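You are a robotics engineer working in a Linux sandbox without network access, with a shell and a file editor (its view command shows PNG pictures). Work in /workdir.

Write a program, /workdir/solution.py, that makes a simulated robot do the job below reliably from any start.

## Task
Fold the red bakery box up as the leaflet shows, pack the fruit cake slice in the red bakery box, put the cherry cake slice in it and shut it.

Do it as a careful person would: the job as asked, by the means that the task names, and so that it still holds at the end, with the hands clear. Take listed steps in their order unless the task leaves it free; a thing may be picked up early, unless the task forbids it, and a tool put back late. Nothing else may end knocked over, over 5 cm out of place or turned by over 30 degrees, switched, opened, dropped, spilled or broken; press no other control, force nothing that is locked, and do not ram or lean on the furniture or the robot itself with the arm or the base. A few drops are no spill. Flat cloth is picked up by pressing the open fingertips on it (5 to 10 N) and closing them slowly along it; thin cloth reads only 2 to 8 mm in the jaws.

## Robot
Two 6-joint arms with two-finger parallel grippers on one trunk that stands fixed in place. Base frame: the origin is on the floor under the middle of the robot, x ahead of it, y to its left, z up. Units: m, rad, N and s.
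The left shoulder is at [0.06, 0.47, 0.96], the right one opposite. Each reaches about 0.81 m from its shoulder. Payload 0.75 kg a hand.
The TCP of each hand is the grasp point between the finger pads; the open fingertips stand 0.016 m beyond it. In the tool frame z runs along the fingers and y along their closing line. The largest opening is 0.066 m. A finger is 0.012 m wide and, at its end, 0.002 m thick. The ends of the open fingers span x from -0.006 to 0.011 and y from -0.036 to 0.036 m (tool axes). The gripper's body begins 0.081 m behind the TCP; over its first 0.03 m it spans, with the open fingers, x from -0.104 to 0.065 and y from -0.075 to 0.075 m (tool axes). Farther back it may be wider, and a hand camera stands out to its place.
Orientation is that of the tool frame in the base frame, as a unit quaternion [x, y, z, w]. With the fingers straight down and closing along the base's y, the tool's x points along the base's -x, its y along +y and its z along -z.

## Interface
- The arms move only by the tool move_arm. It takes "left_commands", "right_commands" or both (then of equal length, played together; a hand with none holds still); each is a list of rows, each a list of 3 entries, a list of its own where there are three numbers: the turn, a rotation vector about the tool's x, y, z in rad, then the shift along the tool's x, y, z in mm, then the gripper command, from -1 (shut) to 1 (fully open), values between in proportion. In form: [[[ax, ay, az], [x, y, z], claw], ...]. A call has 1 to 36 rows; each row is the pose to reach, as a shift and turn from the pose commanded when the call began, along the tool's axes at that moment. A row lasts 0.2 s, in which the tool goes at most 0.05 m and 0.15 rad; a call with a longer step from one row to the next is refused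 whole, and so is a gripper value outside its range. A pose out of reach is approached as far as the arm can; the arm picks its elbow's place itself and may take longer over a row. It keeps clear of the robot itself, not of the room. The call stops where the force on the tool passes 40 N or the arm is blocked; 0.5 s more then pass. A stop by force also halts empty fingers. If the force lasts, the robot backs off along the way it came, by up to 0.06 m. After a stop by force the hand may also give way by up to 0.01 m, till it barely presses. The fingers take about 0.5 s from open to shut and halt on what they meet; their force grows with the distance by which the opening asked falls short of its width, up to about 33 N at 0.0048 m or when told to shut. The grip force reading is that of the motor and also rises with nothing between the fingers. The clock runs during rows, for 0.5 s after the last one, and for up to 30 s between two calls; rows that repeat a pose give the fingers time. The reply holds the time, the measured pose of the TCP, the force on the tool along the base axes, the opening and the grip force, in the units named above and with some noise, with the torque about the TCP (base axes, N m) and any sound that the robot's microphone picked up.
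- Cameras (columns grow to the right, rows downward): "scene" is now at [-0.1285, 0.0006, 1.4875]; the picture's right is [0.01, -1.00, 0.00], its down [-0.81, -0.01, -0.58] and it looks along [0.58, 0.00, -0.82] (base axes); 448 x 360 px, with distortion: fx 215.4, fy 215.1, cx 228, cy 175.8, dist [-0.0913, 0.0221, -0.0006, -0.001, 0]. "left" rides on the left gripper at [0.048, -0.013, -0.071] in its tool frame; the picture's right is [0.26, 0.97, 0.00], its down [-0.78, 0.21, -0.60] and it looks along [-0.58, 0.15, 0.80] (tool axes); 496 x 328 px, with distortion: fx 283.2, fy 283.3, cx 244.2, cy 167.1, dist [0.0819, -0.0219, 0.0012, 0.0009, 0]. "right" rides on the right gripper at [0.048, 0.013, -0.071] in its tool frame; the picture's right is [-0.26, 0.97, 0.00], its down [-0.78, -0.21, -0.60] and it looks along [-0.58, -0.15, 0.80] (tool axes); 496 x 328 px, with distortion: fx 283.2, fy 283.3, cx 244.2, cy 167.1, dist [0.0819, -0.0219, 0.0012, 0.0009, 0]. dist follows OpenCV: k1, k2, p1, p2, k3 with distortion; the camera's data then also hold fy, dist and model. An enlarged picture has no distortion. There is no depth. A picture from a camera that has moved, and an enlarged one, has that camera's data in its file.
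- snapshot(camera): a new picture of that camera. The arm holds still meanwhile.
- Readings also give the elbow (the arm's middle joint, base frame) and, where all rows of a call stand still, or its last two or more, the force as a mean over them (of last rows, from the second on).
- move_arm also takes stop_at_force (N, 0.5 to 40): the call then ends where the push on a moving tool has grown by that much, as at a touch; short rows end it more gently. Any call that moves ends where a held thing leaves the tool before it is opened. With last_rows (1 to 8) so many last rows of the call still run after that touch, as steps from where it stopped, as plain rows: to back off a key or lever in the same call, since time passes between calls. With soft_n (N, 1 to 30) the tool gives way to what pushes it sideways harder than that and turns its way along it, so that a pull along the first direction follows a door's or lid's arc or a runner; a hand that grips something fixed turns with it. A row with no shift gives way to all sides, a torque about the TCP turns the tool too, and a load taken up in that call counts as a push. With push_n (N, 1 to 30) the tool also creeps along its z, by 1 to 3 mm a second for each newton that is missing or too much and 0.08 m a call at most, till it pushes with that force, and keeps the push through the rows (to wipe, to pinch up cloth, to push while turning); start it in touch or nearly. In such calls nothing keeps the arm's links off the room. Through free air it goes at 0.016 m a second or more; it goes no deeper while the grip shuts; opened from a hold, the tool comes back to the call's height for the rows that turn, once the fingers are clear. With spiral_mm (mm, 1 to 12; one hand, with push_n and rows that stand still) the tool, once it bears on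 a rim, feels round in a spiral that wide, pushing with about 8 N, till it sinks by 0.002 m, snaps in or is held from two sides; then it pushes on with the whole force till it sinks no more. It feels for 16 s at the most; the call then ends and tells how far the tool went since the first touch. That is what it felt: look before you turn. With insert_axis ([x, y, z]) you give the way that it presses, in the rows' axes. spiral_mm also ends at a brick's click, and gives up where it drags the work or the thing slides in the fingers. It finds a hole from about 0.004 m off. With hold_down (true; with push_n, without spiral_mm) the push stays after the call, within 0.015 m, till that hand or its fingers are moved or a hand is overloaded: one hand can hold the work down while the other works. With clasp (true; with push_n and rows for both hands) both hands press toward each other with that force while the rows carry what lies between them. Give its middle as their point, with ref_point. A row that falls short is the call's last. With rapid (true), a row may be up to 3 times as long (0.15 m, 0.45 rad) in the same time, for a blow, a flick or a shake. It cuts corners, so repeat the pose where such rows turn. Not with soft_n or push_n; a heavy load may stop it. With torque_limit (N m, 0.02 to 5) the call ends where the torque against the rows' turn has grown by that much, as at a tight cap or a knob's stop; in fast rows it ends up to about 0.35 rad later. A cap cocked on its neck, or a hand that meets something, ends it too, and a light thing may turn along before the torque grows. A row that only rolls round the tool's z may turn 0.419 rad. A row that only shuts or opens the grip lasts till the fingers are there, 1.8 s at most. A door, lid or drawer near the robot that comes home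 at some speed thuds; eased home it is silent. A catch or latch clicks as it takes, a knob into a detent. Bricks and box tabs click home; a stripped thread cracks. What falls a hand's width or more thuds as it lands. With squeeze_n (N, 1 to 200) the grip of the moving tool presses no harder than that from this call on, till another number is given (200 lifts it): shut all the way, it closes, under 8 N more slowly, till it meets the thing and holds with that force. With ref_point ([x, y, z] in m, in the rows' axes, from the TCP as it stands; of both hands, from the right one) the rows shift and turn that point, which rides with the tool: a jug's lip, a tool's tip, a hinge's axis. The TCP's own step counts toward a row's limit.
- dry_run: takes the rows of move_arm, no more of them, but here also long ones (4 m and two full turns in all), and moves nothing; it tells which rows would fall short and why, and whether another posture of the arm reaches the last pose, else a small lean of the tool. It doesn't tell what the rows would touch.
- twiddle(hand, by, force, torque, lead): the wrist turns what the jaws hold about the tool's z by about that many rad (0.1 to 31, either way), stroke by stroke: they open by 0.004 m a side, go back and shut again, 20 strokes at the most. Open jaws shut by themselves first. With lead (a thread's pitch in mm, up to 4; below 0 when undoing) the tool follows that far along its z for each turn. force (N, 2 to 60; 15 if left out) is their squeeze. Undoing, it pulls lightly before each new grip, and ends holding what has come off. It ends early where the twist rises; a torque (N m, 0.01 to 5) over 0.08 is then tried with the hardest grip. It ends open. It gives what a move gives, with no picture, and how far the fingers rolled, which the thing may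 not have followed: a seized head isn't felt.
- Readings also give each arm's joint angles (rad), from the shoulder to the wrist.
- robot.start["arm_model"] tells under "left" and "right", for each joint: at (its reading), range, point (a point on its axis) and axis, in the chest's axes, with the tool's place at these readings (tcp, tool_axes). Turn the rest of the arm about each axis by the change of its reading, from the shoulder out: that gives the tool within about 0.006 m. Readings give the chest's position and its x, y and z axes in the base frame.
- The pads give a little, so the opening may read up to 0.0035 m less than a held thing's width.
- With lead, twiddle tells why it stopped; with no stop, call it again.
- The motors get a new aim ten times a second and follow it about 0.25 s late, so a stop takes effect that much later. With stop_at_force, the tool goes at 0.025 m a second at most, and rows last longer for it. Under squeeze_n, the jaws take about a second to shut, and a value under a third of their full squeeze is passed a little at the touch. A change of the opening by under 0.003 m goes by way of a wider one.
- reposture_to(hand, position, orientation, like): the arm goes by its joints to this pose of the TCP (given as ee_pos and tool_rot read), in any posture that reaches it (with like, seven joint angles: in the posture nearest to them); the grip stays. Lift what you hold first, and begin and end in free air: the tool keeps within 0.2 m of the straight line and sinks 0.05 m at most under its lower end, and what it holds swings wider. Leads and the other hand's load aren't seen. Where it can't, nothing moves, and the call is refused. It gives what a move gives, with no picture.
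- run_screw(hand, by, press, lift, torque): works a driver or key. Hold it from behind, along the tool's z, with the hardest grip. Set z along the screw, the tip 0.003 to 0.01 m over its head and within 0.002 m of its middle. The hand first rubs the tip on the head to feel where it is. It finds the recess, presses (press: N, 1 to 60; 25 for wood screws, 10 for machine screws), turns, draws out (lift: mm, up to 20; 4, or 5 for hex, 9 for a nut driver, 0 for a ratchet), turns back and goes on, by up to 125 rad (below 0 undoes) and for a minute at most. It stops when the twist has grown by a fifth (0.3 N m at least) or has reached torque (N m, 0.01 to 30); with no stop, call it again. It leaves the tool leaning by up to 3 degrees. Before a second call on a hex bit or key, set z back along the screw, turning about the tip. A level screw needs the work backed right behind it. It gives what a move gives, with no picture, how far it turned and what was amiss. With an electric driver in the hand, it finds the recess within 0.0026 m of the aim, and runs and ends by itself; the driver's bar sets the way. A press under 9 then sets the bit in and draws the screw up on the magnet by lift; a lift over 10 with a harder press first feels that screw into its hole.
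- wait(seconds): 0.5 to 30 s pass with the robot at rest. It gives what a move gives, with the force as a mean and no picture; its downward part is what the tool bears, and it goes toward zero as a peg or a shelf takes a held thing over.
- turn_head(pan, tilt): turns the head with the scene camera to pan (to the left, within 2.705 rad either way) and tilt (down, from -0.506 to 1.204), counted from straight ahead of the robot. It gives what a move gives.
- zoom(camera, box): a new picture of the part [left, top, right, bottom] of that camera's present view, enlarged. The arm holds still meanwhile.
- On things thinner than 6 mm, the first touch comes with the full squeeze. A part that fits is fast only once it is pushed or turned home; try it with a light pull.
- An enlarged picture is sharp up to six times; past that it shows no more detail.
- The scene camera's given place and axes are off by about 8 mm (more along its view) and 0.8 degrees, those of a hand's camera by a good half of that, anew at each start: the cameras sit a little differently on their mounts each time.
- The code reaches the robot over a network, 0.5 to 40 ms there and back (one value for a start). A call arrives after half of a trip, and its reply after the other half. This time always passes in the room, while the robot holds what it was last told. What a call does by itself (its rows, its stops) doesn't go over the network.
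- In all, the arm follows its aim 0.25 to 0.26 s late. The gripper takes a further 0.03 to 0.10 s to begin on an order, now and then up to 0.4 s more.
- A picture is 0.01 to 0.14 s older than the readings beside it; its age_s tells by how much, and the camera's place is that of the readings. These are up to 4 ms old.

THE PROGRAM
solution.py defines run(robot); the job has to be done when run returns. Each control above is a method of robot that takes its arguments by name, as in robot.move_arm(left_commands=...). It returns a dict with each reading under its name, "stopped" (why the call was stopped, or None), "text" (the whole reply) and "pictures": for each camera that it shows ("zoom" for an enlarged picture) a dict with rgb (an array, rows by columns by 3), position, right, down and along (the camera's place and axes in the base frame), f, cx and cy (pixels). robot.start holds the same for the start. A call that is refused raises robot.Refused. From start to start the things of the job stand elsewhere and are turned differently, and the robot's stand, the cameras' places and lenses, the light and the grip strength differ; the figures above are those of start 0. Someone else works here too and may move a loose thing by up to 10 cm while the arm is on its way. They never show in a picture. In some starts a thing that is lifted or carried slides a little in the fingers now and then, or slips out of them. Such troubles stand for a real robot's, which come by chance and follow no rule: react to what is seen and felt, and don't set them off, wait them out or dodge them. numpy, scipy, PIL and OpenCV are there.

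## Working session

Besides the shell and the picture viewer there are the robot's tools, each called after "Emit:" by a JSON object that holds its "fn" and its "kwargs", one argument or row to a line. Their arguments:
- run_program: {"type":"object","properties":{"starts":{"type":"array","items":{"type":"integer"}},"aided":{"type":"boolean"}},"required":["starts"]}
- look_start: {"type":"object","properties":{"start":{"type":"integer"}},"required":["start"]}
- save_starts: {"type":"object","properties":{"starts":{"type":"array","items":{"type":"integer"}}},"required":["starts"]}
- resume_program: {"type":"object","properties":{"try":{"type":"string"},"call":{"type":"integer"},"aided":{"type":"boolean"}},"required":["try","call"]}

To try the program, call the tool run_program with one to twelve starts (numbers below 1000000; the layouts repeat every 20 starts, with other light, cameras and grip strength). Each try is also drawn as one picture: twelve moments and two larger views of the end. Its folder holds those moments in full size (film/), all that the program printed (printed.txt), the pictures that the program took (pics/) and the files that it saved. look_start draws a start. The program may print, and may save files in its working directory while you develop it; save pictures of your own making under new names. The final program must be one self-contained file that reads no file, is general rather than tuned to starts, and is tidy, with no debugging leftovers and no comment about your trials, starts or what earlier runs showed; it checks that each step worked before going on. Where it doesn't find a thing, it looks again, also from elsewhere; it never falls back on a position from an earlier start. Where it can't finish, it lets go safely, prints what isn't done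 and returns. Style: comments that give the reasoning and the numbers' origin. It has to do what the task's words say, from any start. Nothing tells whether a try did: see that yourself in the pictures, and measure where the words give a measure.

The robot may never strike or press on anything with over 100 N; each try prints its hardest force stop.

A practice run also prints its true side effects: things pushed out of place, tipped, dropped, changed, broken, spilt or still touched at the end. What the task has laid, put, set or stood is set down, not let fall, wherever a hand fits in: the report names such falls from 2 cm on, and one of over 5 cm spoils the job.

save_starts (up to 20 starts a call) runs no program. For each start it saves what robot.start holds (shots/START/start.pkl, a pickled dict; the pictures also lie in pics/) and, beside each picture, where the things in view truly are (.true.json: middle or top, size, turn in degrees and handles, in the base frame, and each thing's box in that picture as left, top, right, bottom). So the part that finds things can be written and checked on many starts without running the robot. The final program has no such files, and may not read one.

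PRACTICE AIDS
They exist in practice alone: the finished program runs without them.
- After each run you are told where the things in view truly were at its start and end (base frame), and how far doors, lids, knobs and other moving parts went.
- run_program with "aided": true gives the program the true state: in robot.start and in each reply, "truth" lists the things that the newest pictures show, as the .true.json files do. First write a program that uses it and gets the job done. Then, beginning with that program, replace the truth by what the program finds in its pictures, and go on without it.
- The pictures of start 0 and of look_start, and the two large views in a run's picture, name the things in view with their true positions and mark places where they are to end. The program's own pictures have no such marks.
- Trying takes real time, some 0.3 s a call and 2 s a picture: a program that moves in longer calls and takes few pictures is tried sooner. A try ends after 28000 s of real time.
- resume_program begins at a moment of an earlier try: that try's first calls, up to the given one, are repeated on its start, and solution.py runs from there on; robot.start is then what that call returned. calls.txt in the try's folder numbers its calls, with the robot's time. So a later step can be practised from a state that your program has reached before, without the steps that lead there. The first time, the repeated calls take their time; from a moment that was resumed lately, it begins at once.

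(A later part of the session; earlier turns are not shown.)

```bash
cd /workdir && cat src/g_paths.py
```

```text
# --------------------------------------------------------------------------------------------- the hands' paths

# Each function yields (cost, waypoints) for the ways in which one hand could do a thing. Creased card springs back
# to about 0.6 of its bend beyond the first 12 degrees, so a panel that is to stand upright is bent to about 140.

def upright_tool(flip, lean=0., slant=0.):
    """Fingers down and closing along y, leaning towards +y and slanting about their closing line."""
    return rx(rad(lean)) @ tool_frame(-UP, [0, flip, 0]) @ ry(rad(slant * flip))


def touching(angles, name, x, y, R):
    """The place of the tips at which the shut fingers just touch a panel's outer face."""
    Q, t = frames(angles)[name]
    points = SHUT_FINGERS @ (Q.T @ R).T + [x, y, 0]
    depths = points[outside(RIMS[name], points) < 0, 2]
    return Q @ [x, y, -CARD / 2 - (depths.max() if len(depths) else 0)] + t


def pushing(angles, name, xy, R, off=0., away=0., touch=()):
    """Shut fingers on a panel's outer face, or `off` it and `away` along the tool."""
    return Way(touching(angles, name, *xy, R) - inward(angles, name) * off - R[:, 2] * away, R, -1, angles,
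               (name,) + touch)


def standing_walls(angles):
    return tuple(name for name in SIDES if angles[name] > 70) + (('front',) if angles['inner'] > 80 else ())


def wall_grips(angles, walls):
    """Three waypoints: over a standing wall, astride it, and shut on it at half its height."""
    for name, along, slant, flip in product(walls, (0, -12, 12, -25, 25, -50, 50), range(-50, 51, 10), (1, -1)):
        if name == 'front':
            R, p, touch = upright_tool(flip, 0, slant), np.array([along, -70.6, 29]), FRONT_WALL
            above = p + UP * 55
        else:
            R, touch = tool_frame(-UP, [flip, 0, 0]) @ ry(rad(slant)), (name,)
            p = np.array([PANELS[name].hinge[0], along, 27])
            above = p - R[:, 2] * 65
        yield .1 + abs(slant) / 40 + abs(along) / 150, [
            Way(at, R, claw, angles, touch) for at, claw in ((above, claw_for(36)), (p, claw_for(36)), (p, -1))]


FLOOR_SPOTS = [(.2 * (abs(x) + abs(y)) / 36, (x, y)) for x, y in product((0, -36, 36), repeat=2)]


def hold_paths(spots, states, walls=()):
    """The box slides at a touch, so one hand holds it: by pressing on its floor, or by a wall."""
    for R, (cost, xy) in product(orientations(), spots):
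        p = np.array([*xy, CARD - (SHUT_FINGERS @ R[2]).min()])
        yield cost + tilt_of(R) / 40, ([Way(p - R[:, 2] * away, R, -1, states[0], ('table',)) for away in (70, 12)]
                                       + [Way(p, R, -1, angles, ('table',)) for angles in states])
    for cost, ways in wall_grips(states[0], walls):
        yield cost, ways + [ways[2]._replace(angles=angles) for angles in states[1:]]


def move_paths(angles, goal):
    """The box is led by a standing wall. While it is flat a fingertip slides it, without turning it."""
    walls = standing_walls(angles)

    def along(way, t):
        return way._replace(p=placed(way.p, goal * t), R=rz(goal[2] * t) @ way.R, carried=goal * t)

    for cost, ways in wall_grips(angles, walls) if walls else hold_paths([(0, (0, 30)), (.2, (0, 0))], [angles]):
        yield cost, ways + [along(ways[2], t) for t in (.33, .67, 1)] + [along(way, 1) for way in ways[1::-1]]


def survey_paths(angles, spot):
    """Poses from which a hand's camera looks at a spot of the flat box."""
    for R, distance in product(orientations((0, 15, 30, 45)), (230, 320)):
        ray = R @ unit([-.46, 0, .89])  # the part of the camera's view that the fingers leave free
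        if ray[2] < -.55:
            p = np.array([*spot, 0]) - ray * distance - R @ [45, 0, -87]
            yield tilt_of(R) / 30 + 4 * max(0, ray[2] + .75) + (distance - 230) / 90, [Way(p, R, 1, angles)] * 2


# The free edge by which a flat panel is lifted, and the direction from there to its crease.
FREE_EDGE = {'sideR': ((127.8, 0), (-1, 0, 0)), 'sideL': ((-127.8, 0), (1, 0, 0)), 'inner': ((0, -181.2), (0, 1, 0))}


def edge_height(angles, name):
    return on_panel(angles, name, *FREE_EDGE[name][0], -CARD / 2)[2]


def edge_tool(d, lean, slant, flip):
    """Jaws that close along d and point `lean` towards it, and the direction from the rear finger to the other."""
    ahead = d * np.cos(rad(lean)) + UP * np.sin(rad(lean))
    return tool_frame(d * np.sin(rad(lean)) - UP * np.cos(rad(lean)), ahead * flip) @ ry(rad(slant)), ahead


def pry_paths(angles, name):
    """No finger gets under flat card. So one fingertip pins the card just beyond the crease, the other's rubber pad
    is squeezed against the cut edge, and the hand leans over the pin: friction carries the edge up."""
    xy, d = map(np.array, FREE_EDGE[name])
    touch, span = ('table',) + family(name), 58
    for along, slant, flip, most in product((0, -14, 14), (0, -8, 8), (1, -1), (24, 20)):
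        pin = np.r_[xy + d[:2] * span + np.abs(d[1::-1]) * along, CARD]

        def way(lean, slack, up=0., push=0.):
            (R, ahead), width = edge_tool(d, lean, slant, flip), span + slack
            up += 5 * abs(R[2, 0]) + max(0, ahead[2] * width - CARD)
            return Way(pin - ahead * width / 2 + UP * up, R, claw_for(width if slack else 40), angles, touch,
                       (d * .2 * (not slack) - UP) * push)

        yield abs(slant) / 10 + abs(along) / 50 + (24 - most) / 8, (
            [way(6, 7, 60), way(6, 7, 10), way(6, 7, 0, 3), way(6, 7, 0, 16), way(-1, 7, 0, 18)]
            + [way(-lean, 0, 0, 15) for lean in (1, most / 2, most)] + [way(-most, 2, 7), way(8 - most, 2, 55)])


def wedges(angles, name):
    """The rear finger of the open jaws goes under a raised edge like a wedge.

    Yields a cost, the waypoints that get it there, a function that makes further ones, and the hand's stance."""
    xy, d = map(np.array, FREE_EDGE[name])
    touch = ('table',) + family('front' if name == 'inner' else name)
    for along, lean, slant, flip in product((0, -25, 25, -50, 50), (40, 32, 24), range(-20, 21, 10), (1, -1)):
        R, ahead = edge_tool(d, lean, slant, flip)

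        def way(state, depth=12, width=50, push=0., back=0., up=0.):
            Q = frames(state)[name][0]
            p = on_panel(state, name, *(xy + np.abs(d[1::-1]) * along), -CARD / 2)
            p = p + depth * min(Q @ d, np.cross(np.cross(UP, d), ahead), key=lambda down: down @ Q[:, 2]) - d * back
            force = Q[:, 2] * push
            if p[2] < 2 and not up:  # under a low edge the tip slides on the table
                force = (d * (not back) - UP) * 3
            p[2] = max(p[2], 1.3 + 5 * abs(R[2, 0])) + up
            return Way(p + ahead * width / 2, R, claw_for(width), state, touch, force)

        yield ((40 - lean) / 30 + abs(slant) / 20 + abs(along) / 100,
               [way(angles, back=16, up=up) for up in (60, 12, 0)] + [way(angles)], way, (along, lean, slant, flip))


def side_paths(angles, name):
    """A side is swept over as far as its ears allow, which is 140 degrees."""
    for cost, ways, way, _ in wedges(angles, name):
        rest = bent(angles, **{name: 84})
        yield cost, ways + [way(bent(angles, **{name: max(a, angles[name])}), 12, width, push) for a, width, push in (
            (25, 50, 3), (45, 50, 4), (70, 46, 4), (100, 38, 4), (120, 30, 4), (137, 30, 5), (120, 30, 2), (100, 36, 0)
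        )] + [way(rest, 14, 40, 0, *clear) for clear in ((0, 0), (10, 0), (25, 45))]


def lift_paths(angles):
    """The front is twice as long as a side, so a fingertip pushed against its cut edge lifts it by friction alone."""
    for cost, ways, way, _ in wedges(angles, 'inner'):
        raised = bent(angles, front=27)
        yield cost, (ways + [way(state, push=1.5) for state in between_states(angles, raised, 4)[1:]]
                     + [way(raised, back=25, up=up) for up in (0, 30)])


def front_paths(angles):
    """The front wall gets its top crease and is stood up.

    Its tabs only reach the floor if the outer of the two creases along its top has been bent square, and once the
    wall stands the ears are in the way of that. So the jaws first slide over the half raised wall, and press it
    back on to the table by a fingertip next to that crease, with the inner layer upright between them."""
    for (cost, ways, way, (along, lean, slant, flip)), most in product(wedges(angles, 'inner'), (13, 6)):
        def press(share, last=0., beyond=7., width=14., push=8., ahead_push=0.):
            front, (R, ahead) = (88 - lean) * share, edge_tool(np.array([0, 1, 0]), lean * share - last, slant, flip)
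            state = bent(angles, front=front, top=(90 + last) * (1 - share) if width < 20 else 48)
            p = on_panel(state, 'front', along, -125.2 + beyond, CARD / 2 + 5 * abs(R[2, 0]))
            return Way(p - ahead * width / 2, R, claw_for(width) if width > CARD else -1, state, ways[0].touch,
                       np.array([0, ahead_push, -push * (1 - share)]))

        creased, more = angles, []
        if angle_of(angles, 'roll') < 35:
            creased, raised = bent(angles, front=8, top=50, inner=3), bent(angles, front=88 - lean)
            more = ([way(bent(angles, front=max(a, angles['front'])), push=1.5) for a in (16, 34)]
                    + [way(raised, depth, width, 1.5) for depth, width in ((12, 50), (20, 16), (62, 14))]
                    + [press(share) for share in (.75, .5, .25, 0)]
                    + [press(0, 0, 1.5, CARD), press(0, most, 1.5, CARD, 8, 7)]
                    + [press(0, 0, 5, 50, 0), way(creased, 30, back=12)])
        # The push goes in far from the edge, where the fingertip can't slide off as the crease gives.
        yield cost + (13 - most) / 7, ways + more + [
            way(bent(creased, front=max(a, creased['front']), top=top, inner=3), 30, push=push)
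            for a, top, push in ((20, 58, 2), (42, 66, 3), (65, 66, 3), (86, 66, 3), (68, 58, 1))] + [
            way(bent(creased, front=47), 30, 50, 0, *clear) for clear in ((0, 0), (14, 0), (28, 55))]


def ear_paths(angles, name):
    """A fingertip pushes an upright ear round, far past square, and comes back with it."""
    xy = np.sign(PANELS[name].outline[1]) * [108, 109]
    states, rest = between_states(angles, bent(angles, **{name: 138}), 7), bent(angles, **{name: 70})
    for R in orientations((0, 12, 22, 30, 37, 44)):
        first, last = [inward(state, name) @ R[:, 2] for state in (states[0], states[-1])]
        if first > -.8 and last > -.45:
            yield 2 * max(0, .2 - last) + tilt_of(R) / 40, (
                [pushing(angles, name, xy, R, 18, 60), pushing(angles, name, xy, R, 16)]
                + [pushing(state, name, xy, R) for state in states]
                + [pushing(rest, name, xy, R, 8), pushing(rest, name, xy, R, 12, 55)])


def roll_paths(angles):
    """One finger rolls the inner layer over and down. The other one backs the front wall from outside, but only
    at the end: a pad that bears on the wall sticks there, and keeps the hand from sinking."""
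    roll, front = angle_of(angles, 'roll'), angles['front']
    for x, slant, flip in product((-35, 35), range(-30, 31, 10), (1, -1)):
        def way(front, roll, lean, width=None, back=0., up=0., push=0., gap=0.):
            state, R = bent(angles, front=front, roll=roll), upright_tool(flip, lean, slant)
            ahead, leading = R[:, 1] * flip, on_panel(state, 'inner', x, -167, -CARD / 2) + [0, -back, up]
            width = (leading[1] + 75.5 + gap) / ahead[1] if width is None else width
            return Way(leading - ahead * width / 2, R, claw_for(width), state, ('table',) + FRONT_WALL, -UP * push)

        yield 1.2 + abs(slant) / 30, [
            way(front, roll, 20, 64, 22, 58), way(front, roll, 20, 64, *((18, 0) if front + roll < 120 else (0, 18))),
            way(75, roll + 12, 20, 64, 1), way(90, max(75, roll + 18), 20, 64, push=2),
            way(90, max(100, roll + 20), 20, 60, push=5), way(90, 125, 20, push=7, gap=7),
            way(90, 145, 20, push=7, gap=4), way(90, 160, 19, push=6, gap=1), way(90, 180, -6, push=6),
            way(90, 180, 0, 30, -10), way(90, 180, 0, 30, -10, 50)]


def tip_paths(angles):
    """The lid is too heavy for a pad's friction. So the empty tray is tipped over on to it, the table bends the
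    back crease, and the lid comes up as the tray is set down again."""
    crease, rest = np.array([0, 74, CARD / 2]), bent(angles, back=36)
    for cost, ways in wall_grips(angles, ('front',)):
        held = ways[2]
        tipped = [held._replace(p=crease + rx(-rad(t)) @ (held.p - crease), R=rx(-rad(t)) @ held.R, angles=FLAT,
                                force=-UP * min(8, t / 3)) for t in np.linspace(0, 97, 7)[1:]]
        seated = [held._replace(R=rx(rad(t)) @ held.R, angles=rest, force=-UP * 10) for t in (0, 8, 8)]
        yield cost, ways + tipped + tipped[-2::-1] + seated + [way._replace(angles=rest) for way in ways[::-1]]


def lean_paths(angles):
    """A fingertip leans the lid forward from behind, which sets it steeper and starts its own crease."""
    steps = ((52, 4), (65, 12), (72, 25), (78, 37), (83, 47), (72, 40), (56, 28), (42, 19))
    states = [angles] + [bent(angles, back=back, lid=max(lid, angles['lid'])) for back, lid in steps]
    for R, x in product(orientations((30, 40, 50), range(225, 316, 15)), (0, -20, 20)):
        def way(state, *clear):
            return pushing(state, 'flap', (x, 270), R, *clear, touch=('lid',))

        yield abs(tilt_of(R) - 42) / 30 + abs(R[0, 2]) + abs(x) / 50, (
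            [way(angles, 14, 55), way(angles, 12)] + [way(state) for state in states]
            + [way(states[-1], 12), way(states[-1], 16, 55)])


def pinch_paths(name, xy, states, slants, width):
    """The jaws take a panel of the lid from beyond the lid's end, and turn with it through these states."""
    for slant, flip in product(slants, (1, -1)):
        grip = tool_frame(rz(rad(slant)) @ [0, -1, 0], UP * flip)

        def way(state, claw, away=0.):
            R = frames(state)[name][0] @ grip
            return Way(on_panel(state, name, *xy) - R[:, 2] * away, R, claw, state, (name, 'lid'))

        yield abs(slant) / 40, ([way(states[0], claw_for(width), away) for away in (65, 0)]
                                + [way(state, -1) for state in states]
                                + [way(states[-1], claw_for(width), away) for away in (0, 50)])


def twist_paths(angles, wing):
    """The wrist's roll gives a pinched wing its first bend."""
    side = np.sign(PANELS[wing].hinge[0])
    for extra, back in ((-1.5, angles['back']), (-.7, 80)):
        states = between_states(angles, bent(angles, back=back, **{wing: 112}), 6)
        states += between_states(states[-1], bent(angles, **{wing: 56}), 3)[1:]
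        for cost, ways in pinch_paths(wing, (101 * side, 232), states, -side * np.arange(10, 41, 5), 30):
            yield cost + extra, ways


def clamp_paths(angles, wing):
    """The jaws squeeze a wing flat against the lid, after which it rests a little past square and clears the wall."""
    out = np.array([np.sign(PANELS[wing].hinge[0]), 0, 0])
    for flip, (extra, steeper) in product((1, -1), ((-1.5, 8), (-.7, 35))):
        def way(state, tilt=0., width=None, off=0., away=0.):
            # The pads stand astride the crease, on the two outer faces, 28 mm from it.
            half, F = rad(180 - state[wing]) / 2, frames(state)['lid'][0]
            c, s = np.cos(half), np.sin(half)
            R = rx(-rad(tilt)) @ tool_frame(-F[:, 1], F @ (UP * c + out * s) * flip)
            p = on_panel(state, 'lid', 72 * out[0], 233) + F @ (UP * s - out * c) * (28 * c - CARD / 2 * s - 5 - off)
            return Way(p - R[:, 2] * away, R, claw_for(56 * s + CARD * c if width is None else width), state,
                       (wing, 'lid') + ('flap',) * (off == 0))

        def at(angle):
            return bent(angles, back=min(88, angles['back'] + steeper), **{wing: angle})

        rest = bent(angles, **{wing: 96})
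        yield extra, [way(angles, 10, 64, 32, 50), way(angles, 10, 64, 32), way(angles, 10, 64),
                      way(at(angles[wing]), 10), way(at(100), 7), way(at(125), 3), way(at(150)), way(at(172), 0, 0),
                      way(at(140), 2), way(at(105), 7, 50), way(rest, 7, 62, 30), way(rest, 7, 62, 30, 60)]


def flap_paths(angles):
    """The pinched flap is stood up while the lid leans back.

    The lid has no catch. The flap is creased only lightly, so that its spring wedges it behind the front wall."""
    bend, rest = bent(angles, back=18, lid=6, flap=106), bent(angles, back=30, lid=10, flap=52)
    states = between_states(angles, bend, 6) + between_states(bend, rest, 3)[1:]
    for x in (0, -15, 15):
        for cost, ways in pinch_paths('flap', (x, 291), states, (0, -10, 10, -20, 20), 36):
            yield cost + abs(x) / 60, ways


# The slices lie side by side along y, 12 mm apart: that leaves room for a finger on either side of each, and for
# the wings. They are carried no higher than it takes to pass over the 54 mm walls.
SLICE_PLACE, CARRY_HEIGHT = {'fruit': (30., 2.), 'cherry': (-30., 2.)}, 68.


def grasps(angles, kind, pose, z):
    """Ways to take a slice across its width and lift it, and the tool's slant and height on the slice."""
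    for lean, slant, flip in product((0, -6, 6, -12, 12), (0, -12, 12, -22, 22, -30, 30), (1, -1)):
        R, height, touch = rz(pose[2]) @ upright_tool(flip, lean, slant), 8 + abs(lean) / 6, (kind, 'board', 'floor')
        p = np.array([*pose[:2], z + height])
        ways = [Way(p - R[:, 2] * 70, R, 1, angles), Way(p, R, 1, angles, touch + SIDES),
                Way(p, R, -1, angles, touch), Way(p + UP * 28, R, -1, angles, touch)]
        yield abs(lean) / 10 + abs(slant) / 40, ways, upright_tool(flip, 0, slant), height


def pack_paths(angles, kind, pose, z):
    """A slice is taken at `pose` (in the box frame), carried over the wall and set down in its place."""
    for (cost, ways, grip, height), turn in product(grasps(angles, kind, pose, z), (90, -90)):
        R = rz(rad(turn)) @ grip
        over, down = [np.array([*SLICE_PLACE[kind], level + height]) for level in (CARRY_HEIGHT, CARD - 2)]
        # Farther out than 165 mm, the half diagonals of box and slice, the slice passes the box at any height.
        share = min(1, 165 / norm(pose[:2]))
        near = np.r_[pose[:2] * share, over[2]]
        halfway = blend(ways[3], (over, R), 1 - share)[1]
        touch, free = SIDES + ('fruit', 'cherry'), claw_for(SLICE[1] + 7)
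        yield cost, ways + [Way(near, halfway, -1, angles), Way(over, R, -1, angles), Way(down, R, -1, angles, touch),
                            Way(down + UP * 2, R, free, angles, touch), Way(over + UP * 10, R, free, angles)]


def drag_paths(angles, kind, pose, z, away, distance):
    """A slice beyond the reach of an upright hand is drawn nearer by a fingertip that rests on its middle."""
    for tilt, swing, flip, upright in product(range(10, 50, 3), (0, -15, 15, -30, 30), (1, -1), (0, 12, 24)):
        ahead = rz(rad(swing)) @ away

        def way(share, up=0., push=0.):
            t = rad(max(0, tilt - upright * share))
            R = tool_frame(ahead * np.sin(t) - UP * np.cos(t), np.cross(UP, ahead) * flip)
            corner = SHUT_FINGERS[np.argmin(SHUT_FINGERS @ R[2])] * [1, 0, 1]
            p = np.array([*pose[:2], z + SLICE[2] + up]) - away * (3 + distance * share) - R @ corner
            return Way(p, R, -1, angles, (kind, 'board'), -UP * push)

        yield tilt / 50 + abs(swing) / 100 + upright / 80, (
            [way(0, 45), way(0, 5)] + [way(share, 0, 6) for share in (0, .5, 1)] + [way(1, 45)])


def at_least(angles, **least):
    return bent(angles, **{name: max(angle, angles[name]) for name, angle in least.items()})


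def swing_states(angles):
    """The states, waypoint for waypoint, as the lid is swung over the box. The back wall gives first."""
    on = [at_least(angles, back=back, lid=lid) for back, lid in ((44, 24), (66, 27), (83, 33), (89, 45))]
    return [angles] * 3 + on[:3] + on[2:3] * 4 + on[3:]


def swing_paths(states):
    """Shut fingers go in under the lid like a shovel, far enough from its edge not to slip off whichever crease
    gives more."""
    for R, x in product(orientations((30, 40, 48), range(225, 316, 15)), (-40, 0, 40)):
        yield abs(tilt_of(R) - 40) / 30 + abs(R[0, 2]) + abs(x) / 100, [
            pushing(state, 'lid', (x, 238), R, *clear, touch=('flap',))
            for state, clear in zip(states, [(14, 55), (12, 0)] + [()] * 9)]


def steady_paths(states):
    """The jaws hold the front wall till the push on the lid points down, and lean out from under the flap."""
    steps = ([(0, 36, -70.6, 88, 0), (0, 36, -70.6, 33, 0)] + [(0, 0, -70.6, 33, 8)] * 4
             + [(8, 40, -68, 35, 0), (32, 44, -70, 55, 0), (36, 44, -108, 90, 0)] + [(30, 36, -135, 130, 0)] * 2)
    for x, slant, flip, keep in product((0, -12, 12), range(-30, 31, 10), (1, -1), (0, 1)):
        yield abs(slant) / 40 + abs(x) / 60, [
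            Way(np.array([x, y, z]), upright_tool(flip, lean, slant * (keep or not lean)), claw_for(width), state,
                FRONT_WALL, -UP * push) for (lean, width, y, z, push), state in zip(steps, states)]


# Lid and flap, and the push on the flap. Its tip has to be inside the front wall when the lid is at 72.
TUCK = ((47, 62, 1), (51, 76, 2), (56, 93, 3), (62, 106, 4), (67, 110, 4), (72, 108, 3), (78, 104, 2))


def press_ways(angles, x, R):
    """Shut fingers press the lid home, near its front edge."""
    shut, p = bent(angles, back=90, lid=90, flap=90), np.array([x, -42, 54 - (SHUT_FINGERS @ R[2]).min()])
    return [Way(p + UP * up, R, -1, state, ('lid', 'flap'), -UP * push)
            for up, state, push in ((52, angles, 0), (28, angles, 0), (0, shut, 3), (0, shut, 3), (55, shut, 0))]


def press_paths(angles):
    for R in orientations((0, 12, 24, 36)):
        yield tilt_of(R) / 40, press_ways(angles, 0, R)


def tuck_paths(angles):
    """With the jaws astride the flap's crease, the front finger presses the flap in while the rear one brings the
    lid down."""
    states = [at_least(angles, lid=lid, flap=flap) for lid, flap, _ in TUCK]
    for x, slant, lean, flip in product((-25, 0, 25), range(-30, 31, 10), (18, 26), (1, -1)):
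        R = upright_tool(flip, lean, slant)

        def way(state, push=0., up=0., off=0.):
            p = on_panel(state, 'flap', x, 288, -CARD / 2 - 1 - off) + R[:, 1] * flip * 16 + UP * up
            return Way(p, R, claw_for(32), state, ('flap', 'lid') + FRONT_WALL, inward(state, 'flap') * push)

        yield abs(slant) / 40 + abs(x) / 60, (
            [way(angles, 0, 45), way(angles, 0, 14)] + [way(state, step[2]) for state, step in zip(states, TUCK)]
            + [way(states[-1], 0, 4, 9), way(states[-1], 0, 40, 9)] + press_ways(states[-1], x, R))


def backstop_paths(states):
    """Shut fingers stand behind the back wall, or the tuck would push the box away."""
    for R in orientations((15, 25, 35), range(225, 316, 15)):
        fingers = SHUT_FINGERS @ R.T
        y = 75.5 - fingers[fingers[:, 2] < 16, 1].min()

        def way(state, off=0., up=0., push=0.):
            p = np.array([0, y + off + 51 * np.cos(rad(state['back'])), 37 + up])
            return Way(p, R, -1, state, ('back', 'lid'), np.array([0, -push, 0]))

        yield abs(tilt_of(R) - 25) / 30 + abs(R[0, 2]), (
            [way(states[0], 25, 50)] * 2 + [way(states[2], 10)] + [way(state, push=2) for state in states[3:9]]
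            + [way(state, 1) for state in states[9:-1]] + [way(states[-1], 25, 60)])
```

```bash
cd /workdir && sed -n 1,400p src/h_job.py
```

```text
# ------------------------------------------------------------------------------------------------------ the job

# Places (x, y, degrees) where both arms reach the box well for each kind of step; the search begins there.
GOOD_PLACE = {'sideR': (395, 125, 25), 'sideL': (405, 100, 18), 'front': (380, 100, 4), 'lid': (370, 80, 0),
              'pack': (360, 30, 0)}
SQUEEZE = 6  # a slice weighs about a newton, gives by a millimetre for each, and breaks at some 12
TABLE_VIEW = ((200, -520), (860, 640), 4.)  # all of the table that an arm could reach, and the scale to draw it at


class Job(Rig):

    def __init__(self, robot):
        super().__init__(robot)
        self.holder = self.worker = self.board = None  # the options that the hands are at; the board's pose
        self.sprung = {}  # the angle that a side, held upright in the jaws, will spring back to
        self.slices = {}  # the pose and the height of the ground of each slice that has been seen
        self.fallen = set()  # slices that have slipped out of the jaws
        self.done = set()  # steps that leave nothing to be measured later

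    # Finding things

    def begin(self):
        """Finds the flat box and the room, and learns each arm's errors from two views of the box."""
        for hand in HANDS:
            self.calibrate(hand, self.robot.start['pictures'][hand])
        picture = self.robot.start['pictures']['scene']
        for pan in (None, 0, .35, -.35):
            if pan:
                self.take(self.robot.turn_head(pan=pan, tilt=.95))
            if pan is not None:
                picture = self.snapshot('scene')
                self.scene = {k: v for k, v in picture.items() if k != 'rgb'}
            view = TopView(self.world.camera('scene', picture), *TABLE_VIEW)
            self.world.x[BOX], seen, belied = view.find_box(FLAT, np.r_[view.xy.mean((0, 1)), 0], 180)
            if pan is None:
                self.see_room(picture)
                self.park()
            elif seen > .5 and belied < .15:
                break
        else:
            raise Stuck('the flat box is not in view')
        self.look('scene')
        for first, spots in ((True, ((20, 90), (0, -70))), (False, ((60, -20), (-60, -30)))):
            options = [self.planner.options([h], survey_paths(FLAT, spot), 0) for h, spot in zip(HANDS, spots)]
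            try:
                options = self.planner.pair(*options, together=True, least=40)[1]
            except Stuck:
                options = [self.planner.best(options[0] or options[1])]
            self.ready(*options, parked=set(HANDS) - {o.hand for o in options})
            self.check_box()
            for option in options:
                name, shot, q = self.picture(option.hand)
                if first:
                    self.calibrate(name, shot)
                self.world.fit(name, shot, q, 15)
        self.look('scene')
        self.see_room(picture)
        self.done.add('begin')

    def park(self):
        self.ready(parked=HANDS)

    def see_room(self, picture):
        view, blocks = TopView(self.world.camera('scene', picture), *TABLE_VIEW), self.planner.blocks
        known = view.cover(card_polygons(self.world.angles()), self.world.pose)
        board, seen, _ = view.find_board()
        if seen > .4:
            self.board = board
            blocks['board'] = Block(footprint(BOARD, board), BOARD[2] + SLICE[2] * ('packing' not in self.done), 0)
            known |= view.cover([cuboid((*BOARD[:2], 30))], board)
        self.planner.table = view.find_table(known)
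        leaflet = view.find_leaflet(known)
        if leaflet is not None:
            blocks['leaflet'] = Block(leaflet, 300, .25)  # a card on a stand that leans back by 14 degrees

    def find_box(self, span=24, sure=False, or_else=None):
        """Looks for the box near its place, and gives how far off it was.

        `sure` keeps that place unless the picture belies it. `or_else` is another state that the box may be in."""
        world, picture = self.world, self.picture('scene', 85)
        pose, angles = world.pose, world.angles()
        view = TopView(world.camera(*picture), pose[:2] - 360, pose[:2] + 420, 2.5)
        here, other = [view.card[view.cover(card_polygons(state), pose)] for state in (angles, or_else or angles)]
        if other.sum() > 1.2 * here.sum() + 100:
            world.expect({name: angle for name, angle in or_else.items() if angle != angles[name]}, 8)
            here = other
        found, seen, belied = view.find_box(world.angles(), pose, span)
        change = pose_change(relative(pose, found))
        if sure and (here < 0).mean() < belied + .06:
            return 0.
        if change > 8 and seen > .2:
            world.x[BOX] = found
            world.box_may_have_moved(6)
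            self.goal.clear()
        world.fit(*picture)
        return change

    def check_box(self):
        if self.find_box(sure=True) > 15:
            raise Displaced('the box has been moved')

    def clear_view(self, panels, states):
        """A scene picture of these panels in any of these states. A hand that hides them is taken away."""
        points = np.vstack([outline(state)[edges_of(panels)] for state in states])
        for option in (self.worker, self.holder, None):
            picture = self.picture('scene')
            at = project(self.world.camera_in_box(*picture), points)
            if sample(robot_mask(picture[1]['rgb']), at[None], 0).mean() < .15:
                break
            if option is not self.worker:
                self.let_go()
            self.ready(parked=[option.hand] if option else HANDS)
        return picture

    def measure(self, creases, expected, loose=False):
        """Measures the creases that a step has bent. `loose` says that no hand held the box meanwhile."""
        if self.sprung:
            self.let_go()
        world, before = self.world, self.world.angles()
        # Any panel that stands may have been nudged.
        world.P[ANGLES, ANGLES] += np.diag([4. * (before[name] > 20) for name in CREASES])
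        world.box_may_have_moved(4)
        world.expect({n: a for n, a in expected.items() if a != before[n]}, 5)
        pictures = [self.picture(self.worker.hand)] if self.worker else []
        pictures.insert(0, self.clear_view(moved_by(creases), (before, expected)))
        self.find_box(sure=not loose, or_else=before)
        world.fit(*pictures[0], 20, moved_by(creases))
        best = best_angles([world.camera_in_box(*picture) for picture in pictures], before, expected, creases)
        world.expect({n: best[n] for c in creases for n in (('top', 'inner') if c == 'roll' else (c,))}, 4)
        if 'lock' in self.done:
            best = best_angles([world.camera_in_box(*pictures[0])], best, best, ('front', 'roll'))
            if best['front'] < 68:
                self.done, self.clicks = self.done ^ {'lock', 'lock lost'}, 0
                world.expect(bent({}, front=best['front'], roll=105), 6)
                world.expect(dict.fromkeys(SIDES + FRONT_EARS, 82), 5)
        for picture in pictures:
            world.fit(*picture, 12)

    def in_box(self, pose):
        return relative(self.world.pose, pose)

    def find_slice(self, kind, near):
        """Looks for a slice near a place, then on all of the table, then from a hand's camera."""
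        world = self.world
        for source in ('near', 'all', 'right', 'left'):
            if source in HANDS:
                try:
                    paths = survey_paths(world.angles(), self.in_box(np.r_[near, 0])[:2])
                    self.ready(self.planner.best(self.planner.options([source], paths, 0)), parked=[OTHER[source]])
                except Stuck:
                    continue
                camera = world.camera(source, self.snapshot(source), self.q[source])
            else:
                camera = world.camera('scene', self.zoom(near, 50 if source == 'near' else 130))
            view = TopView(camera, *(TABLE_VIEW[:2] if source == 'all' else (near - 160, near + 160)), 2.5, 25)
            evidence, pose, z = view.cake(kind) * (outside(self.planner.table, view.xy) < 20), np.r_[near, 0], BOARD[2]
            walls = view.cover(card_polygons(world.angles(), SIDES + ('front',) + family('lid')), world.pose)
            evidence[walls & (evidence < 0)] = 0  # a slice may lie half hidden behind them
            for span, step in ((90, 10), (6, 3)):
                pose, seen, belied = view.search(evidence, [cuboid(SLICE, z)], pose, span, step)
                z = self.ground(pose)
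            if seen > .4 and belied < .45:
                self.slices[kind] = fit_slice(camera, pose, z)[0], z
                self.planner.blocks[kind] = Block(footprint(SLICE, self.slices[kind][0]), z + SLICE[2], 0)
                return self.slices[kind]
        raise Stuck(f'the {kind} cake slice is not in view')

    def ground(self, pose):
        if self.board is not None and outside(footprint(BOARD, self.board), pose) < 0:
            return BOARD[2]
        return CARD * (outside(RIMS['floor'], self.in_box(pose)) < 0)

    # Holding and moving the box

    def bear(self, option, press):
        """Presses on the box's floor till the reading shows it; gives the force that had to be asked for."""
        hand, asked = option.hand, press
        for _ in range(3):
            self.follow({hand: [option.ways[2]._replace(force=-UP * asked)]})
            missing = press - self.borne(hand)
            if missing < 3:
                break
            asked += min(1.2 * missing, 10)
        self.touched(hand, CARD)
        return asked

    def feel(self, hand, way, z):
        """Lowers the fingertips in small steps from where they should touch something at height z, till they do."""
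        free = self.borne(hand)
        for depth in 1.8 * np.arange(1, 6):
            self.follow({hand: [way._replace(p=way.p - UP * depth, force=ZERO)]}, 5)
            if self.borne(hand) > max(free, 3) + 3:
                break
        self.touched(hand, z, opening(way.claw))

    def let_go(self):
        holder, self.holder = self.holder, None
        if holder:
            self.follow({holder.hand: holder.ways[2::-1]})
        self.world.expect(self.sprung, 3)
        self.sprung = {}

    def move_box(self, option):
        hand, ways, world = option.hand, option.ways, self.world
        self.let_go()
        self.ready(option, parked=[OTHER[hand]])
        self.check_box()
        self.look(hand)
        self.do(option, 1, 2)
        slid, force = ways[2].touch[0] == 'table', ZERO
        if slid:
            force = -UP * self.bear(option, 15) + unit(ways[5].p - ways[2].p) * 5
        else:
            self.grip(hand, -1)
        p0, R0 = self.tips(hand)
        self.follow({hand: [way._replace(force=force) for way in ways[3:6]]}, 12, .08)
        p1, R1 = self.tips(hand)
        self.do(option, 6, None)
        turn = 0 if slid else rotvec(R1 @ R0.T)[2]
        world.x[BOX] += np.r_[(rz(world.pose[2]) @ (p1 - rz(turn) @ p0))[:2], turn]
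        world.box_may_have_moved(8)
        self.goal.clear()
        self.find_box()
        self.look(hand)

    def places(self, good_place, rim):
        """Places with room for the box and a free way to them, those near the good one first."""
        planner, here, angles = self.planner, self.world.pose, self.world.angles()
        now, tried = outline(angles)[::2], []
        least = min(5, planner.room(here, now) - 3)
        turns = rad(np.arange(-20, 61, 6)) if standing_walls(angles) else [here[2]]
        grid = np.array(list(product(range(310, 480, 10), range(0, 240, 10), turns)))
        for pose in grid[np.argsort(pose_change(grid - [*good_place[:2], rad(good_place[2])]))]:
            if (all(pose_change(pose - other) > 19 for other in tried) and planner.room(pose, rim) > 10
                    and all(planner.room(here + (pose - here) * t, now) > least for t in (.2, .4, .6, .8))):
                tried.append(pose)
                yield pose

    def arrange(self, choose, states, good_place, good=3.):
        """choose() gives a cost and the hands' options. Where these are poor, the box is moved to a better place."""
        world, planner, rim = self.world, self.planner, np.vstack([outline(state)[::2] for state in states])

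        def rate(pose):
            kept, world.x[BOX] = world.pose, pose
            try:
                return choose()
            except Stuck:
                return np.inf, None
            finally:
                world.x[BOX] = kept

        for moves in range(4):
            here = world.pose
            cost, options = rate(here)
            cost = cost if planner.room(here, rim) > 3 else np.inf
            if cost < good + moves:
                return options
            least, lead = cost - .7, None
            for count, pose in enumerate(islice(self.places(GOOD_PLACE[good_place], rim), 30)):
                there = rate(pose)[0]
                if there < least:
                    paths = move_paths(world.angles(), relative(here, pose))
                    try:
                        lead = planner.best(planner.options(HANDS, paths, .5))
                    except Stuck:
                        continue
                    least = there
                if lead and least < good - .3 + .12 * max(0, count - 6):
                    break
            if lead is None:
                break
            self.move_box(lead)
        options = rate(world.pose)[1]
        if options is None:
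            raise Stuck('there is no place for the box at which the hands reach it')
        return options

    def prepare(self, paths, good_place, press=15., spots=FLOOR_SPOTS, walls=None, good=3., upto=None):
        """Chooses a working hand and a holding one, holds the box and brings the worker to its first waypoint."""
        planner, paths, here = self.planner, list(paths), self.world.pose
        states = [way.angles for way in paths[0][1][:upto]]
        states = [states[0], states[len(states) // 2], states[-3], states[-1]]
        if walls is None:  # a pull on a side wall can spring the lock, while jaws on the front wall keep it shut
            walls = ('front',) if 'lock' in self.done else standing_walls(states[0])
        if 'fruit' in self.done:
            spots = ()
        paths, holds = Paths(paths), Paths(hold_paths(spots, states, walls))

        def choose():
            workers, old = planner.options(HANDS, paths), self.holder
            holders = planner.options({OTHER[option.hand] for option in workers}, holds, 0)
            if old and np.array_equal(self.world.pose, here) and (
                    old.ways[2].touch[0] in walls or any(norm(old.ways[2].p[:2] - xy) < 1 for _, xy in spots)):
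                staying = old.ways[:2] + [old.ways[2]._replace(angles=state) for state in states]
                holders = planner.options([old.hand], [(-1., staying)], 0) + holders
            return planner.pair(workers, holders, upto=upto)

        worker, holder = self.arrange(choose, states, good_place, good)
        self.worker = worker
        if self.holder and holder.ways[1] is self.holder.ways[1]:
            self.ready(worker)
        else:
            self.let_go()
            self.ready(worker, holder)
            self.check_box()
            self.look(worker.hand, holder.hand)
            self.do(holder, 1, 2)
            self.holder = holder
            if holder.ways[2].touch[0] == 'table':
                self.bear(holder, press)
            else:
                self.grip(holder.hand, -1)
                self.follow({holder.hand: [holder.ways[2]._replace(force=-UP * 8)]})
                self.sprung = {name: self.world.angles()[name] for name in SIDES if name in holder.ways[2].touch}
                self.world.expect(dict.fromkeys(self.sprung, 90), 2)
            self.world.box_may_have_moved(3)
        self.look(worker.hand)
        return worker

    def prepare_alone(self, make_paths, good_place, good=3.):
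        """The same for one hand, with the other parked. The paths may depend on where the box is."""
        def choose():
            option = self.planner.best(self.planner.options(HANDS, make_paths(), .5))
            return option.cost, option

        worker = self.worker = self.arrange(choose, [self.world.angles()], good_place, good)
        self.let_go()
        self.ready(worker, parked=[OTHER[worker.hand]])
        self.check_box()
        return worker

    # Folding

    def pry(self, name):
        """Gives a flat side its first bend; True if a fingertip now gets under its edge."""
        angles = self.world.angles()
        if edge_height(angles, name) > 8:
            return True
        paths = Paths(pry_paths(angles, name))
        option = self.prepare_alone(lambda: paths, name)
        hand, (first, last) = option.hand, option.ways[3:5]
        self.look(hand)
        self.do(option, 1, 2)
        self.look(hand)
        self.do(option, 2, 3)
        self.do(option, 3, 4)
        # The rear tip stands on the table. The hand leans on till the pin takes the load over, which shows in the
        # torque (15 N that move by 65 mm make 1 N m) or in the rear tip's rising.
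        d, readings = np.array(FREE_EDGE[name][1]), []
        for t in np.linspace(0, 1, 15)[2:]:
            p, R = blend(first, last, t)
            self.follow({hand: [first._replace(p=p, R=R, force=last.force)]}, firm=True)
            p, R = self.tips(hand)
            readings.append([self.world.box()[0] @ np.cross(d, UP) @ self.reply[hand + '_torque'],
                             p[2] - R[2, 1] * np.sign(R[:, 1] @ d) * self.width(hand) / 2])
            if (readings[-1] - np.min(readings[-3:], 0) > [.5, .4]).any():
                break
        # The pin's friction bears some 14 N of squeeze, but only once it has all of the load.
        self.grip(hand, option.ways[5].claw, squeeze_n=7)
        self.do(option, 5, 6, firm=True)
        self.grip(hand, option.ways[5].claw, squeeze_n=14)
        self.do(option, 6, 8, firm=True)
        self.wait(3)
        held = self.width(hand) > 44  # the side is 51 mm wide
        self.do(option, 8, None)
        self.grip(hand, self.claw[hand], squeeze_n=200)
        self.measure((name,), bent(angles, **{name: 10 if held else 3}), loose=True)
        return held or edge_height(self.world.angles(), name) > 5

    def wedge(self, name, paths, good_place):
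        """Holds the box by its floor, and brings the other hand down beside a panel's edge."""
        d = np.array(FREE_EDGE[name][1])
        spots = [(cost + abs(y) / 60, d[:2] * x + d[1::-1] * y)
                 for cost, x in ((1, 50), (.2, 30), (0, 0), (0, -30)) for y in (0, 30, -30)]
        option = self.prepare(paths, good_place, 17, spots, ())
        self.do(option, 1, 2)
        self.look(option.hand)
        return option

    def raise_side(self, name):
        if self.pry(name):
            angles = self.world.angles()
            option = self.wedge(name, side_paths(angles, name), name)
            self.do(option, 2, -5, shift=12)
            self.wait(6)  # a crease takes some seconds to set
            self.do(option, -5, None)
            self.measure((name,), bent(angles, **{name: 86}))

    def fold_ear(self, name):
        angles, side, locked = self.world.angles(), PANELS[name].parent, 'lock' in self.done
        if locked:
            option = self.prepare(ear_paths(angles, name), 'lid')
        else:  # a side that isn't held upright gives way first, and then the ear digs into the floor
            option = self.prepare(ear_paths(bent(angles, **{side: 90}), name), 'front', spots=(), walls=(side,))
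        self.do(option, 1, 2)
        self.do(option, 2, -2)
        self.wait(5)
        self.follow({option.hand: option.ways[5:-3][::-1] + option.ways[-2:]})
        self.measure((name,) if locked else (side, name), bent(angles, **{name: 79}))
```

```bash
cd /workdir && sed -n 400,743p src/h_job.py
```

```text
    def raise_front(self):
        angles = self.world.angles()
        if edge_height(angles, 'inner') < 7:
            option = self.wedge('inner', lift_paths(angles), 'front')
            self.do(option, 2, -2, shift=12)
            self.wait(2)
            self.do(option, -2, None)
            self.measure(('front', 'roll'), bent(angles, front=4, roll=4))
            angles = self.world.angles()
            if edge_height(angles, 'inner') < 3:
                return
        option = self.wedge('inner', front_paths(angles), 'front')
        creasing = angle_of(angles, 'roll') < 35
        if creasing:
            self.do(option, 2, 13, shift=12)
            self.do(option, 13, 15)
            self.wait(4)
        self.do(option, 15 if creasing else 2, -4, shift=12)
        self.wait(3)
        self.do(option, -4, None)
        self.measure(('front', 'roll'), bent(angles, front=48, roll=max(50, angle_of(angles, 'roll'))))

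    def lock_front(self):
        """Rolls the front wall's inner layer over the ears, and rocks it till both tabs click into the floor."""
        angles = self.world.angles()
        if angles['front'] < 30:
            return self.raise_front()
        option = self.prepare(roll_paths(angles), 'front')
        hand, home = option.hand, option.ways[8]._replace(claw=-1)
        self.do(option, 1, 2)
        self.world.expect(bent({}, front=52, roll=100), 6)  # how it springs back if the tabs don't take
        self.do(option, 2, 5, shift=10)
        for way in option.ways[5:9]:
            for _ in range(3):  # jaws that squeeze stick to the card, so they sink and close by turns
                for claw in (max(way.claw, claw_for(self.width(hand) + 3)), way.claw):
                    self.follow({hand: [way._replace(claw=claw)]}, 8)
                if self.width(hand) < opening(way.claw) + 4:
                    break
        self.grip(hand, -1)
        for lean in (2, 3, 4, 5, 6, 7):  # leaning the shut jaws against the wall shears the inner layer down
            if self.clicks < 2:
                with suppress(Stuck):
                    self.follow({hand: [home._replace(R=rx(rad(angle)) @ home.R) for angle in (7, 7, -lean, -lean)]})
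        self.follow({hand: [home]})
        self.do(option, -2, None)
        if self.clicks < 2:
            self.let_go()
            self.wait(3)
            self.measure(('front', 'roll'), self.world.angles())
        if self.clicks >= 2 or self.planner.failed and self.world.angles()['front'] > 80:
            self.let_go()
            self.world.expect(dict(front=90, top=78, inner=102, **dict.fromkeys(SIDES + FRONT_EARS, 89.5)), .7)
            self.done = self.done - {'lock lost'} | {'lock'}
            self.measure(('front',), self.world.angles())

    def raise_back(self):
        angles = self.world.angles()
        paths = Paths(tip_paths(angles))
        option = self.prepare_alone(lambda: paths, 'lid')
        self.look(option.hand)
        self.do(option, 1, 2)
        self.grip(option.hand, -1)
        self.do(option, 3, 9)
        self.wait(4)
        self.do(option, 9, -2)
        self.do(option, -2, None)
        self.measure(('back', 'lid'), bent(angles, back=38, lid=6, **dict.fromkeys(BACK_EARS, 84)), loose=True)

    def lean_lid(self):
        angles = self.world.angles()
        option = self.prepare(lean_paths(angles), 'lid', good=4.5, upto=8)
        self.do(option, 1, 8)
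        self.wait(3)
        self.do(option, 8, None)
        self.measure(LID, bent(angles, back=44, lid=17))
        self.done.add('lean')

    def fold_wing(self, name):
        angles = self.world.angles()
        if angles['back'] < 25:
            return self.raise_back()
        twist = angles[name] < 35
        option = self.prepare((twist_paths if twist else clamp_paths)(angles, name), 'lid')
        self.do(option, 1, 2)
        self.look(option.hand)
        if twist:
            self.grip(option.hand, -1)
            self.do(option, 2, None)
        else:
            self.do(option, 2, 8)
            self.wait(4)
            self.do(option, 8, None)
        self.measure(('back', 'lid', name), bent(angles, **{name: 56 if twist else 97}))

    def fold_flap(self):
        angles = self.world.angles()
        if angles['back'] < 25:
            return self.raise_back()
        option = self.prepare(flap_paths(angles), 'lid')
        self.do(option, 1, 2)
        self.look(option.hand)
        self.grip(option.hand, -1)
        self.do(option, 2, 8)
        self.wait(2)
        self.do(option, 8, None)
        self.measure(LID, option.ways[-1].angles)

    # Packing and shutting

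    def packed(self, kind):
        """Whether a slice was last seen lying along a side of the box, clear of the walls and the wings."""
        if kind not in self.slices or self.slices[kind][1] != CARD:
            return False
        pose = self.in_box(self.slices[kind][0])
        corners = np.abs(placed(cuboid(SLICE), pose)).max(0)
        return corners[0] < 66 and corners[1] < 68 and abs(pose[0]) > 21

    def see_slices(self):
        self.done.add('packing')  # from now on each slice is an obstacle of its own
        self.let_go()
        self.park()
        self.find_box()
        self.see_room(self.snapshot('scene'))
        for kind in ('cherry', 'fruit'):
            if kind not in self.done:
                known = self.slices[kind][0] if kind in self.slices else self.board
                self.find_slice(kind, np.array([520., -120.]) if known is None else known[:2])

    def aim_at_slice(self, option, kind, count):
        """Shifts the first waypoints to where the hand's own camera sees the slice."""
        hand, (pose, z) = option.hand, self.slices[kind]
        seen, contrast = fit_slice(self.world.camera(hand, self.snapshot(hand), self.q[hand]), pose, z)
        if contrast < .1:
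            raise Displaced(f'the {kind} cake slice has been moved')
        old, new = self.in_box(pose), self.in_box(seen)
        turn = rz(new[2] - old[2])
        option.ways = [way._replace(p=turn @ (way.p - [*old[:2], 0]) + [*new[:2], 0], R=turn @ way.R)
                       for way in option.ways[:count]] + option.ways[count:]

    def draw_nearer(self, kind):
        """Draws a slice towards the right arm, as far as the board bears it; False if that can't be done."""
        (pose, z), angles = self.slices[kind], self.world.angles()
        ray, away = pose[:2] - SHOULDER['right'][:2] * 1000, rz(pose[2])[:, 1]
        away = away * np.sign(away[:2] @ ray)
        distance = np.clip(norm(ray) - 550, 20, 120)  # an upright hand reaches 590 mm from the shoulder
        while z == BOARD[2] and distance > 10 and outside(footprint(BOARD, self.board), pose - away * distance) > -27:
            distance -= 3
        paths = drag_paths(angles, kind, self.in_box(pose), z, rz(-self.world.pose[2]) @ away, distance)
        try:
            option = self.worker = self.planner.best(self.planner.options(['right'], paths, 0))
        except Stuck:
            return False
        self.ready(option, parked=['left'])
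        self.aim_at_slice(option, kind, len(option.ways))
        self.do(option, 1, 2)
        self.feel('right', option.ways[2], z + SLICE[2])
        self.do(option, 2, None, shift=12)
        self.slices[kind] = pose - away * distance, z
        return True

    def pack(self, kind):
        self.see_slices()
        if not self.packed(kind) or kind in self.fallen:  # one that has fallen in is taken up and laid properly
            self.fallen.discard(kind)
            angles, (pose, z) = self.world.angles(), self.slices[kind]
            takes = self.planner.options(['right'], [g[:2] for g in grasps(angles, kind, self.in_box(pose), z)], 0)
            if (not takes or takes[0].cost > 2.6) and self.draw_nearer(kind):
                return
            self.carry(kind, self.prepare_alone(lambda: pack_paths(angles, kind, self.in_box(pose), z), 'pack', 2.8))
            self.see_slices()
        if self.packed(kind):
            self.done.add(kind)
            del self.planner.blocks[kind]

    def carry(self, kind, option):
        hand = option.hand
        self.aim_at_slice(option, kind, 4)
        self.do(option, 1, 2)
        self.grip(hand, -1, squeeze_n=SQUEEZE)
        self.laden = True
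        try:
            if not -14 < self.width(hand) - SLICE[1] < 6:
                raise Stuck(f'the jaws have missed the {kind} cake slice')
            self.do(option, 3, 6)
            self.do(option, 6, 7, shift=8)
        except Slipped:
            self.slices[kind] = np.r_[placed(self.tips(hand)[0], self.world.pose)[:2], 0], 0
            self.fallen.add(kind)
            raise
        except Stuck:
            if self.width(hand) > SLICE[1] - 14 and self.tips(hand)[0][2] > 30:  # still held: it is put back first
                self.follow({hand: option.ways[4:1:-1]})
            raise
        finally:
            self.laden = False
            self.grip(hand, option.ways[7].claw, squeeze_n=200)
        self.do(option, 7, None)
        self.slices[kind] = np.r_[placed(option.ways[6].p, self.world.pose)[:2], 0], CARD

    def shut(self):
        angles, planner = self.world.angles(), self.planner
        if angles['back'] + angles['lid'] > 158:  # the flap is in, and the lid only wants pressing home
            paths = Paths(press_paths(angles))
            self.do(self.prepare_alone(lambda: paths, 'pack'), 1, None)
        else:
            states = swing_states(angles)
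            tucks = list(tuck_paths(states[-1]))
            families = [Paths(paths) for paths in (swing_paths(states), steady_paths(states), tucks,
                                                   backstop_paths([way.angles for way in tucks[0][1]]))]

            def choose():
                swings, steadies, tucks, backstops = [planner.options(HANDS, paths, .3) for paths in families]
                cost, (tuck, swing) = planner.pair(tucks, swings, upto=3)
                first, (_, steady) = planner.pair([swing], steadies, together=True)
                last, (_, backstop) = planner.pair([tuck], backstops, together=True)
                return (cost + first - swing.cost + last - tuck.cost) / 2, (swing, steady, tuck, backstop)

            self.close_lid(*self.arrange(choose, states[2:], 'pack', 4.))
        self.park()
        self.wait(3)  # a lid that is going to creep open does so now
        self.worker = None
        self.world.expect({name: angles[name] for name in LID}, 5)
        self.measure(LID, bent(angles, back=88, lid=89, flap=90), loose=True)

    def close_lid(self, swing, steady, tuck, backstop):
        self.worker = tuck
        self.let_go()
        self.ready(swing, steady)
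        self.check_box()
        self.look(*HANDS)
        self.do(steady, 1, 2)
        self.grip(steady.hand, -1)
        self.do(steady, 2, 3)
        self.do(swing, 1, 6)
        self.do(steady, 6, 10)
        self.do(swing, 10, None)
        last = swing.ways[-1]
        self.world.expect({name: last.angles[name] for name in LID}, 5)
        # The tucking hand takes the lid over, and the other one goes down behind the box.
        self.ready(tuck)
        self.do(tuck, 1, 3)
        self.follow({swing.hand: [last._replace(p=last.p - last.R[:, 2] * 35)]})
        self.ready(backstop)
        self.do(backstop, 2, 3)
        for i in range(3, len(tuck.ways)):  # one at a time, so that the soft arms keep up
            self.follow({option.hand: option.ways[i:i + 1] for option in (tuck, backstop)})
        self.world.expect({'back': 88, 'lid': 89, 'flap': 90}, 5)

    # The order of work

    def steps(self):
        """Each step's name, the test of its being done, what to do till it is, and how often."""
        def over(**least):
            return lambda: all(self.world.angles()[name] > angle for name, angle in least.items())

        def noted(name):
            return lambda: name in self.done

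        def shut():
            angles = self.world.angles()
            return angles['back'] > 80 and angles['back'] + angles['lid'] > 174

        yield 'finding the box', noted('begin'), self.begin, 3
        for name in SIDES[::1 if self.world.pose[2] > .3 else -1]:  # the side that is easier to reach comes first
            yield f'raising {name}', over(**{name: 68}), partial(self.raise_side, name), 14
        for name in FRONT_EARS:
            yield f'folding {name}', over(**{name: 60}), partial(self.fold_ear, name), 4
        yield 'raising the front wall', over(front=30, top=17), self.raise_front, 10
        yield 'locking the front wall', noted('lock'), self.lock_front, 5
        for name in BACK_EARS:
            yield f'folding {name}', over(**{name: 60}), partial(self.fold_ear, name), 4
        yield 'raising the back wall', over(back=25), self.raise_back, 4
        yield 'creasing the lid', noted('lean'), self.lean_lid, 3
        for name in WINGS:
            yield f'folding {name}', over(**{name: 86}), partial(self.fold_wing, name), 6
        yield 'folding the flap', over(flap=35), self.fold_flap, 5
        for kind in ('fruit', 'cherry'):
            yield f'packing the {kind} cake slice', noted(kind), partial(self.pack, kind), 7
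        yield 'shutting the box', shut, self.shut, 5

    def clear_hands(self):
        """Lets go of everything, backs each hand out along its fingers and parks it."""
        self.holder = self.worker = None
        self.let_go()
        for hand in HANDS:
            p, R = self.tips(hand)
            claw = max(self.claw[hand], claw_for(24)) if self.width(hand) > 1 else self.claw[hand]
            if p[2] < 200:
                self.goal.pop(hand, None)
                with suppress(Stuck):
                    self.follow({hand: [Way(p - R[:, 2] * away, R, claw, None) for away in (2, 4, 50)]})
        try:
            self.park()
        except Stuck:  # no way is known to be free: straight up is the likeliest
            lines = {h: joint_line(h, [q, q - [0, .3, 0, 0, 0, 0]]) for h, q in self.q.items()}
            self.play({h: [(q, self.claw[h], ZERO) for q in line] for h, line in lines.items()})
            self.park()

    def recover(self):
        """After an upset nothing is taken on trust: the box, its loose creases and the room are seen afresh."""
        self.clear_hands()
        if 'begin' not in self.done:
            return
        self.world.box_may_have_moved(6)
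        self.find_box(48)
        angles = self.world.angles()
        if 'lock' in self.done:
            groups = [LID] + [(name,) for name in (WINGS if angles['back'] > 25 else BACK_EARS)]
        else:
            groups = [(name,) for name in SIDES + FRONT_EARS] + [('front', 'roll')]
        for creases in groups:
            self.measure(creases, self.world.angles())
        self.see_room(self.snapshot('scene'))

    def work(self, name, finished, action, tries):
        self.planner.failed, reason = [], 'it did not take'
        for _ in range(tries):
            if finished() and 'lock lost' not in self.done:
                return
            try:
                (self.lock_front if 'lock lost' in self.done else action)()
            except Stuck as trouble:
                reason = str(trouble)
                print(f'{name}: {reason}')
                self.recover()
            if self.worker:
                self.planner.failed.append(self.worker)
        if not finished() or 'lock lost' in self.done:
            raise Stuck(reason)


def run(robot):
    job = Job(robot)
    steps = job.steps()
    for name, *step in steps:
        try:
            job.work(name, *step)
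        except (Stuck, robot.Refused) as trouble:
            with suppress(Stuck, robot.Refused):
                job.clear_hands()
            print(f'Not done: {name} ({trouble}); nor', ', '.join(later[0] for later in steps) or 'anything else')
            return
        print('Done:', name)
```

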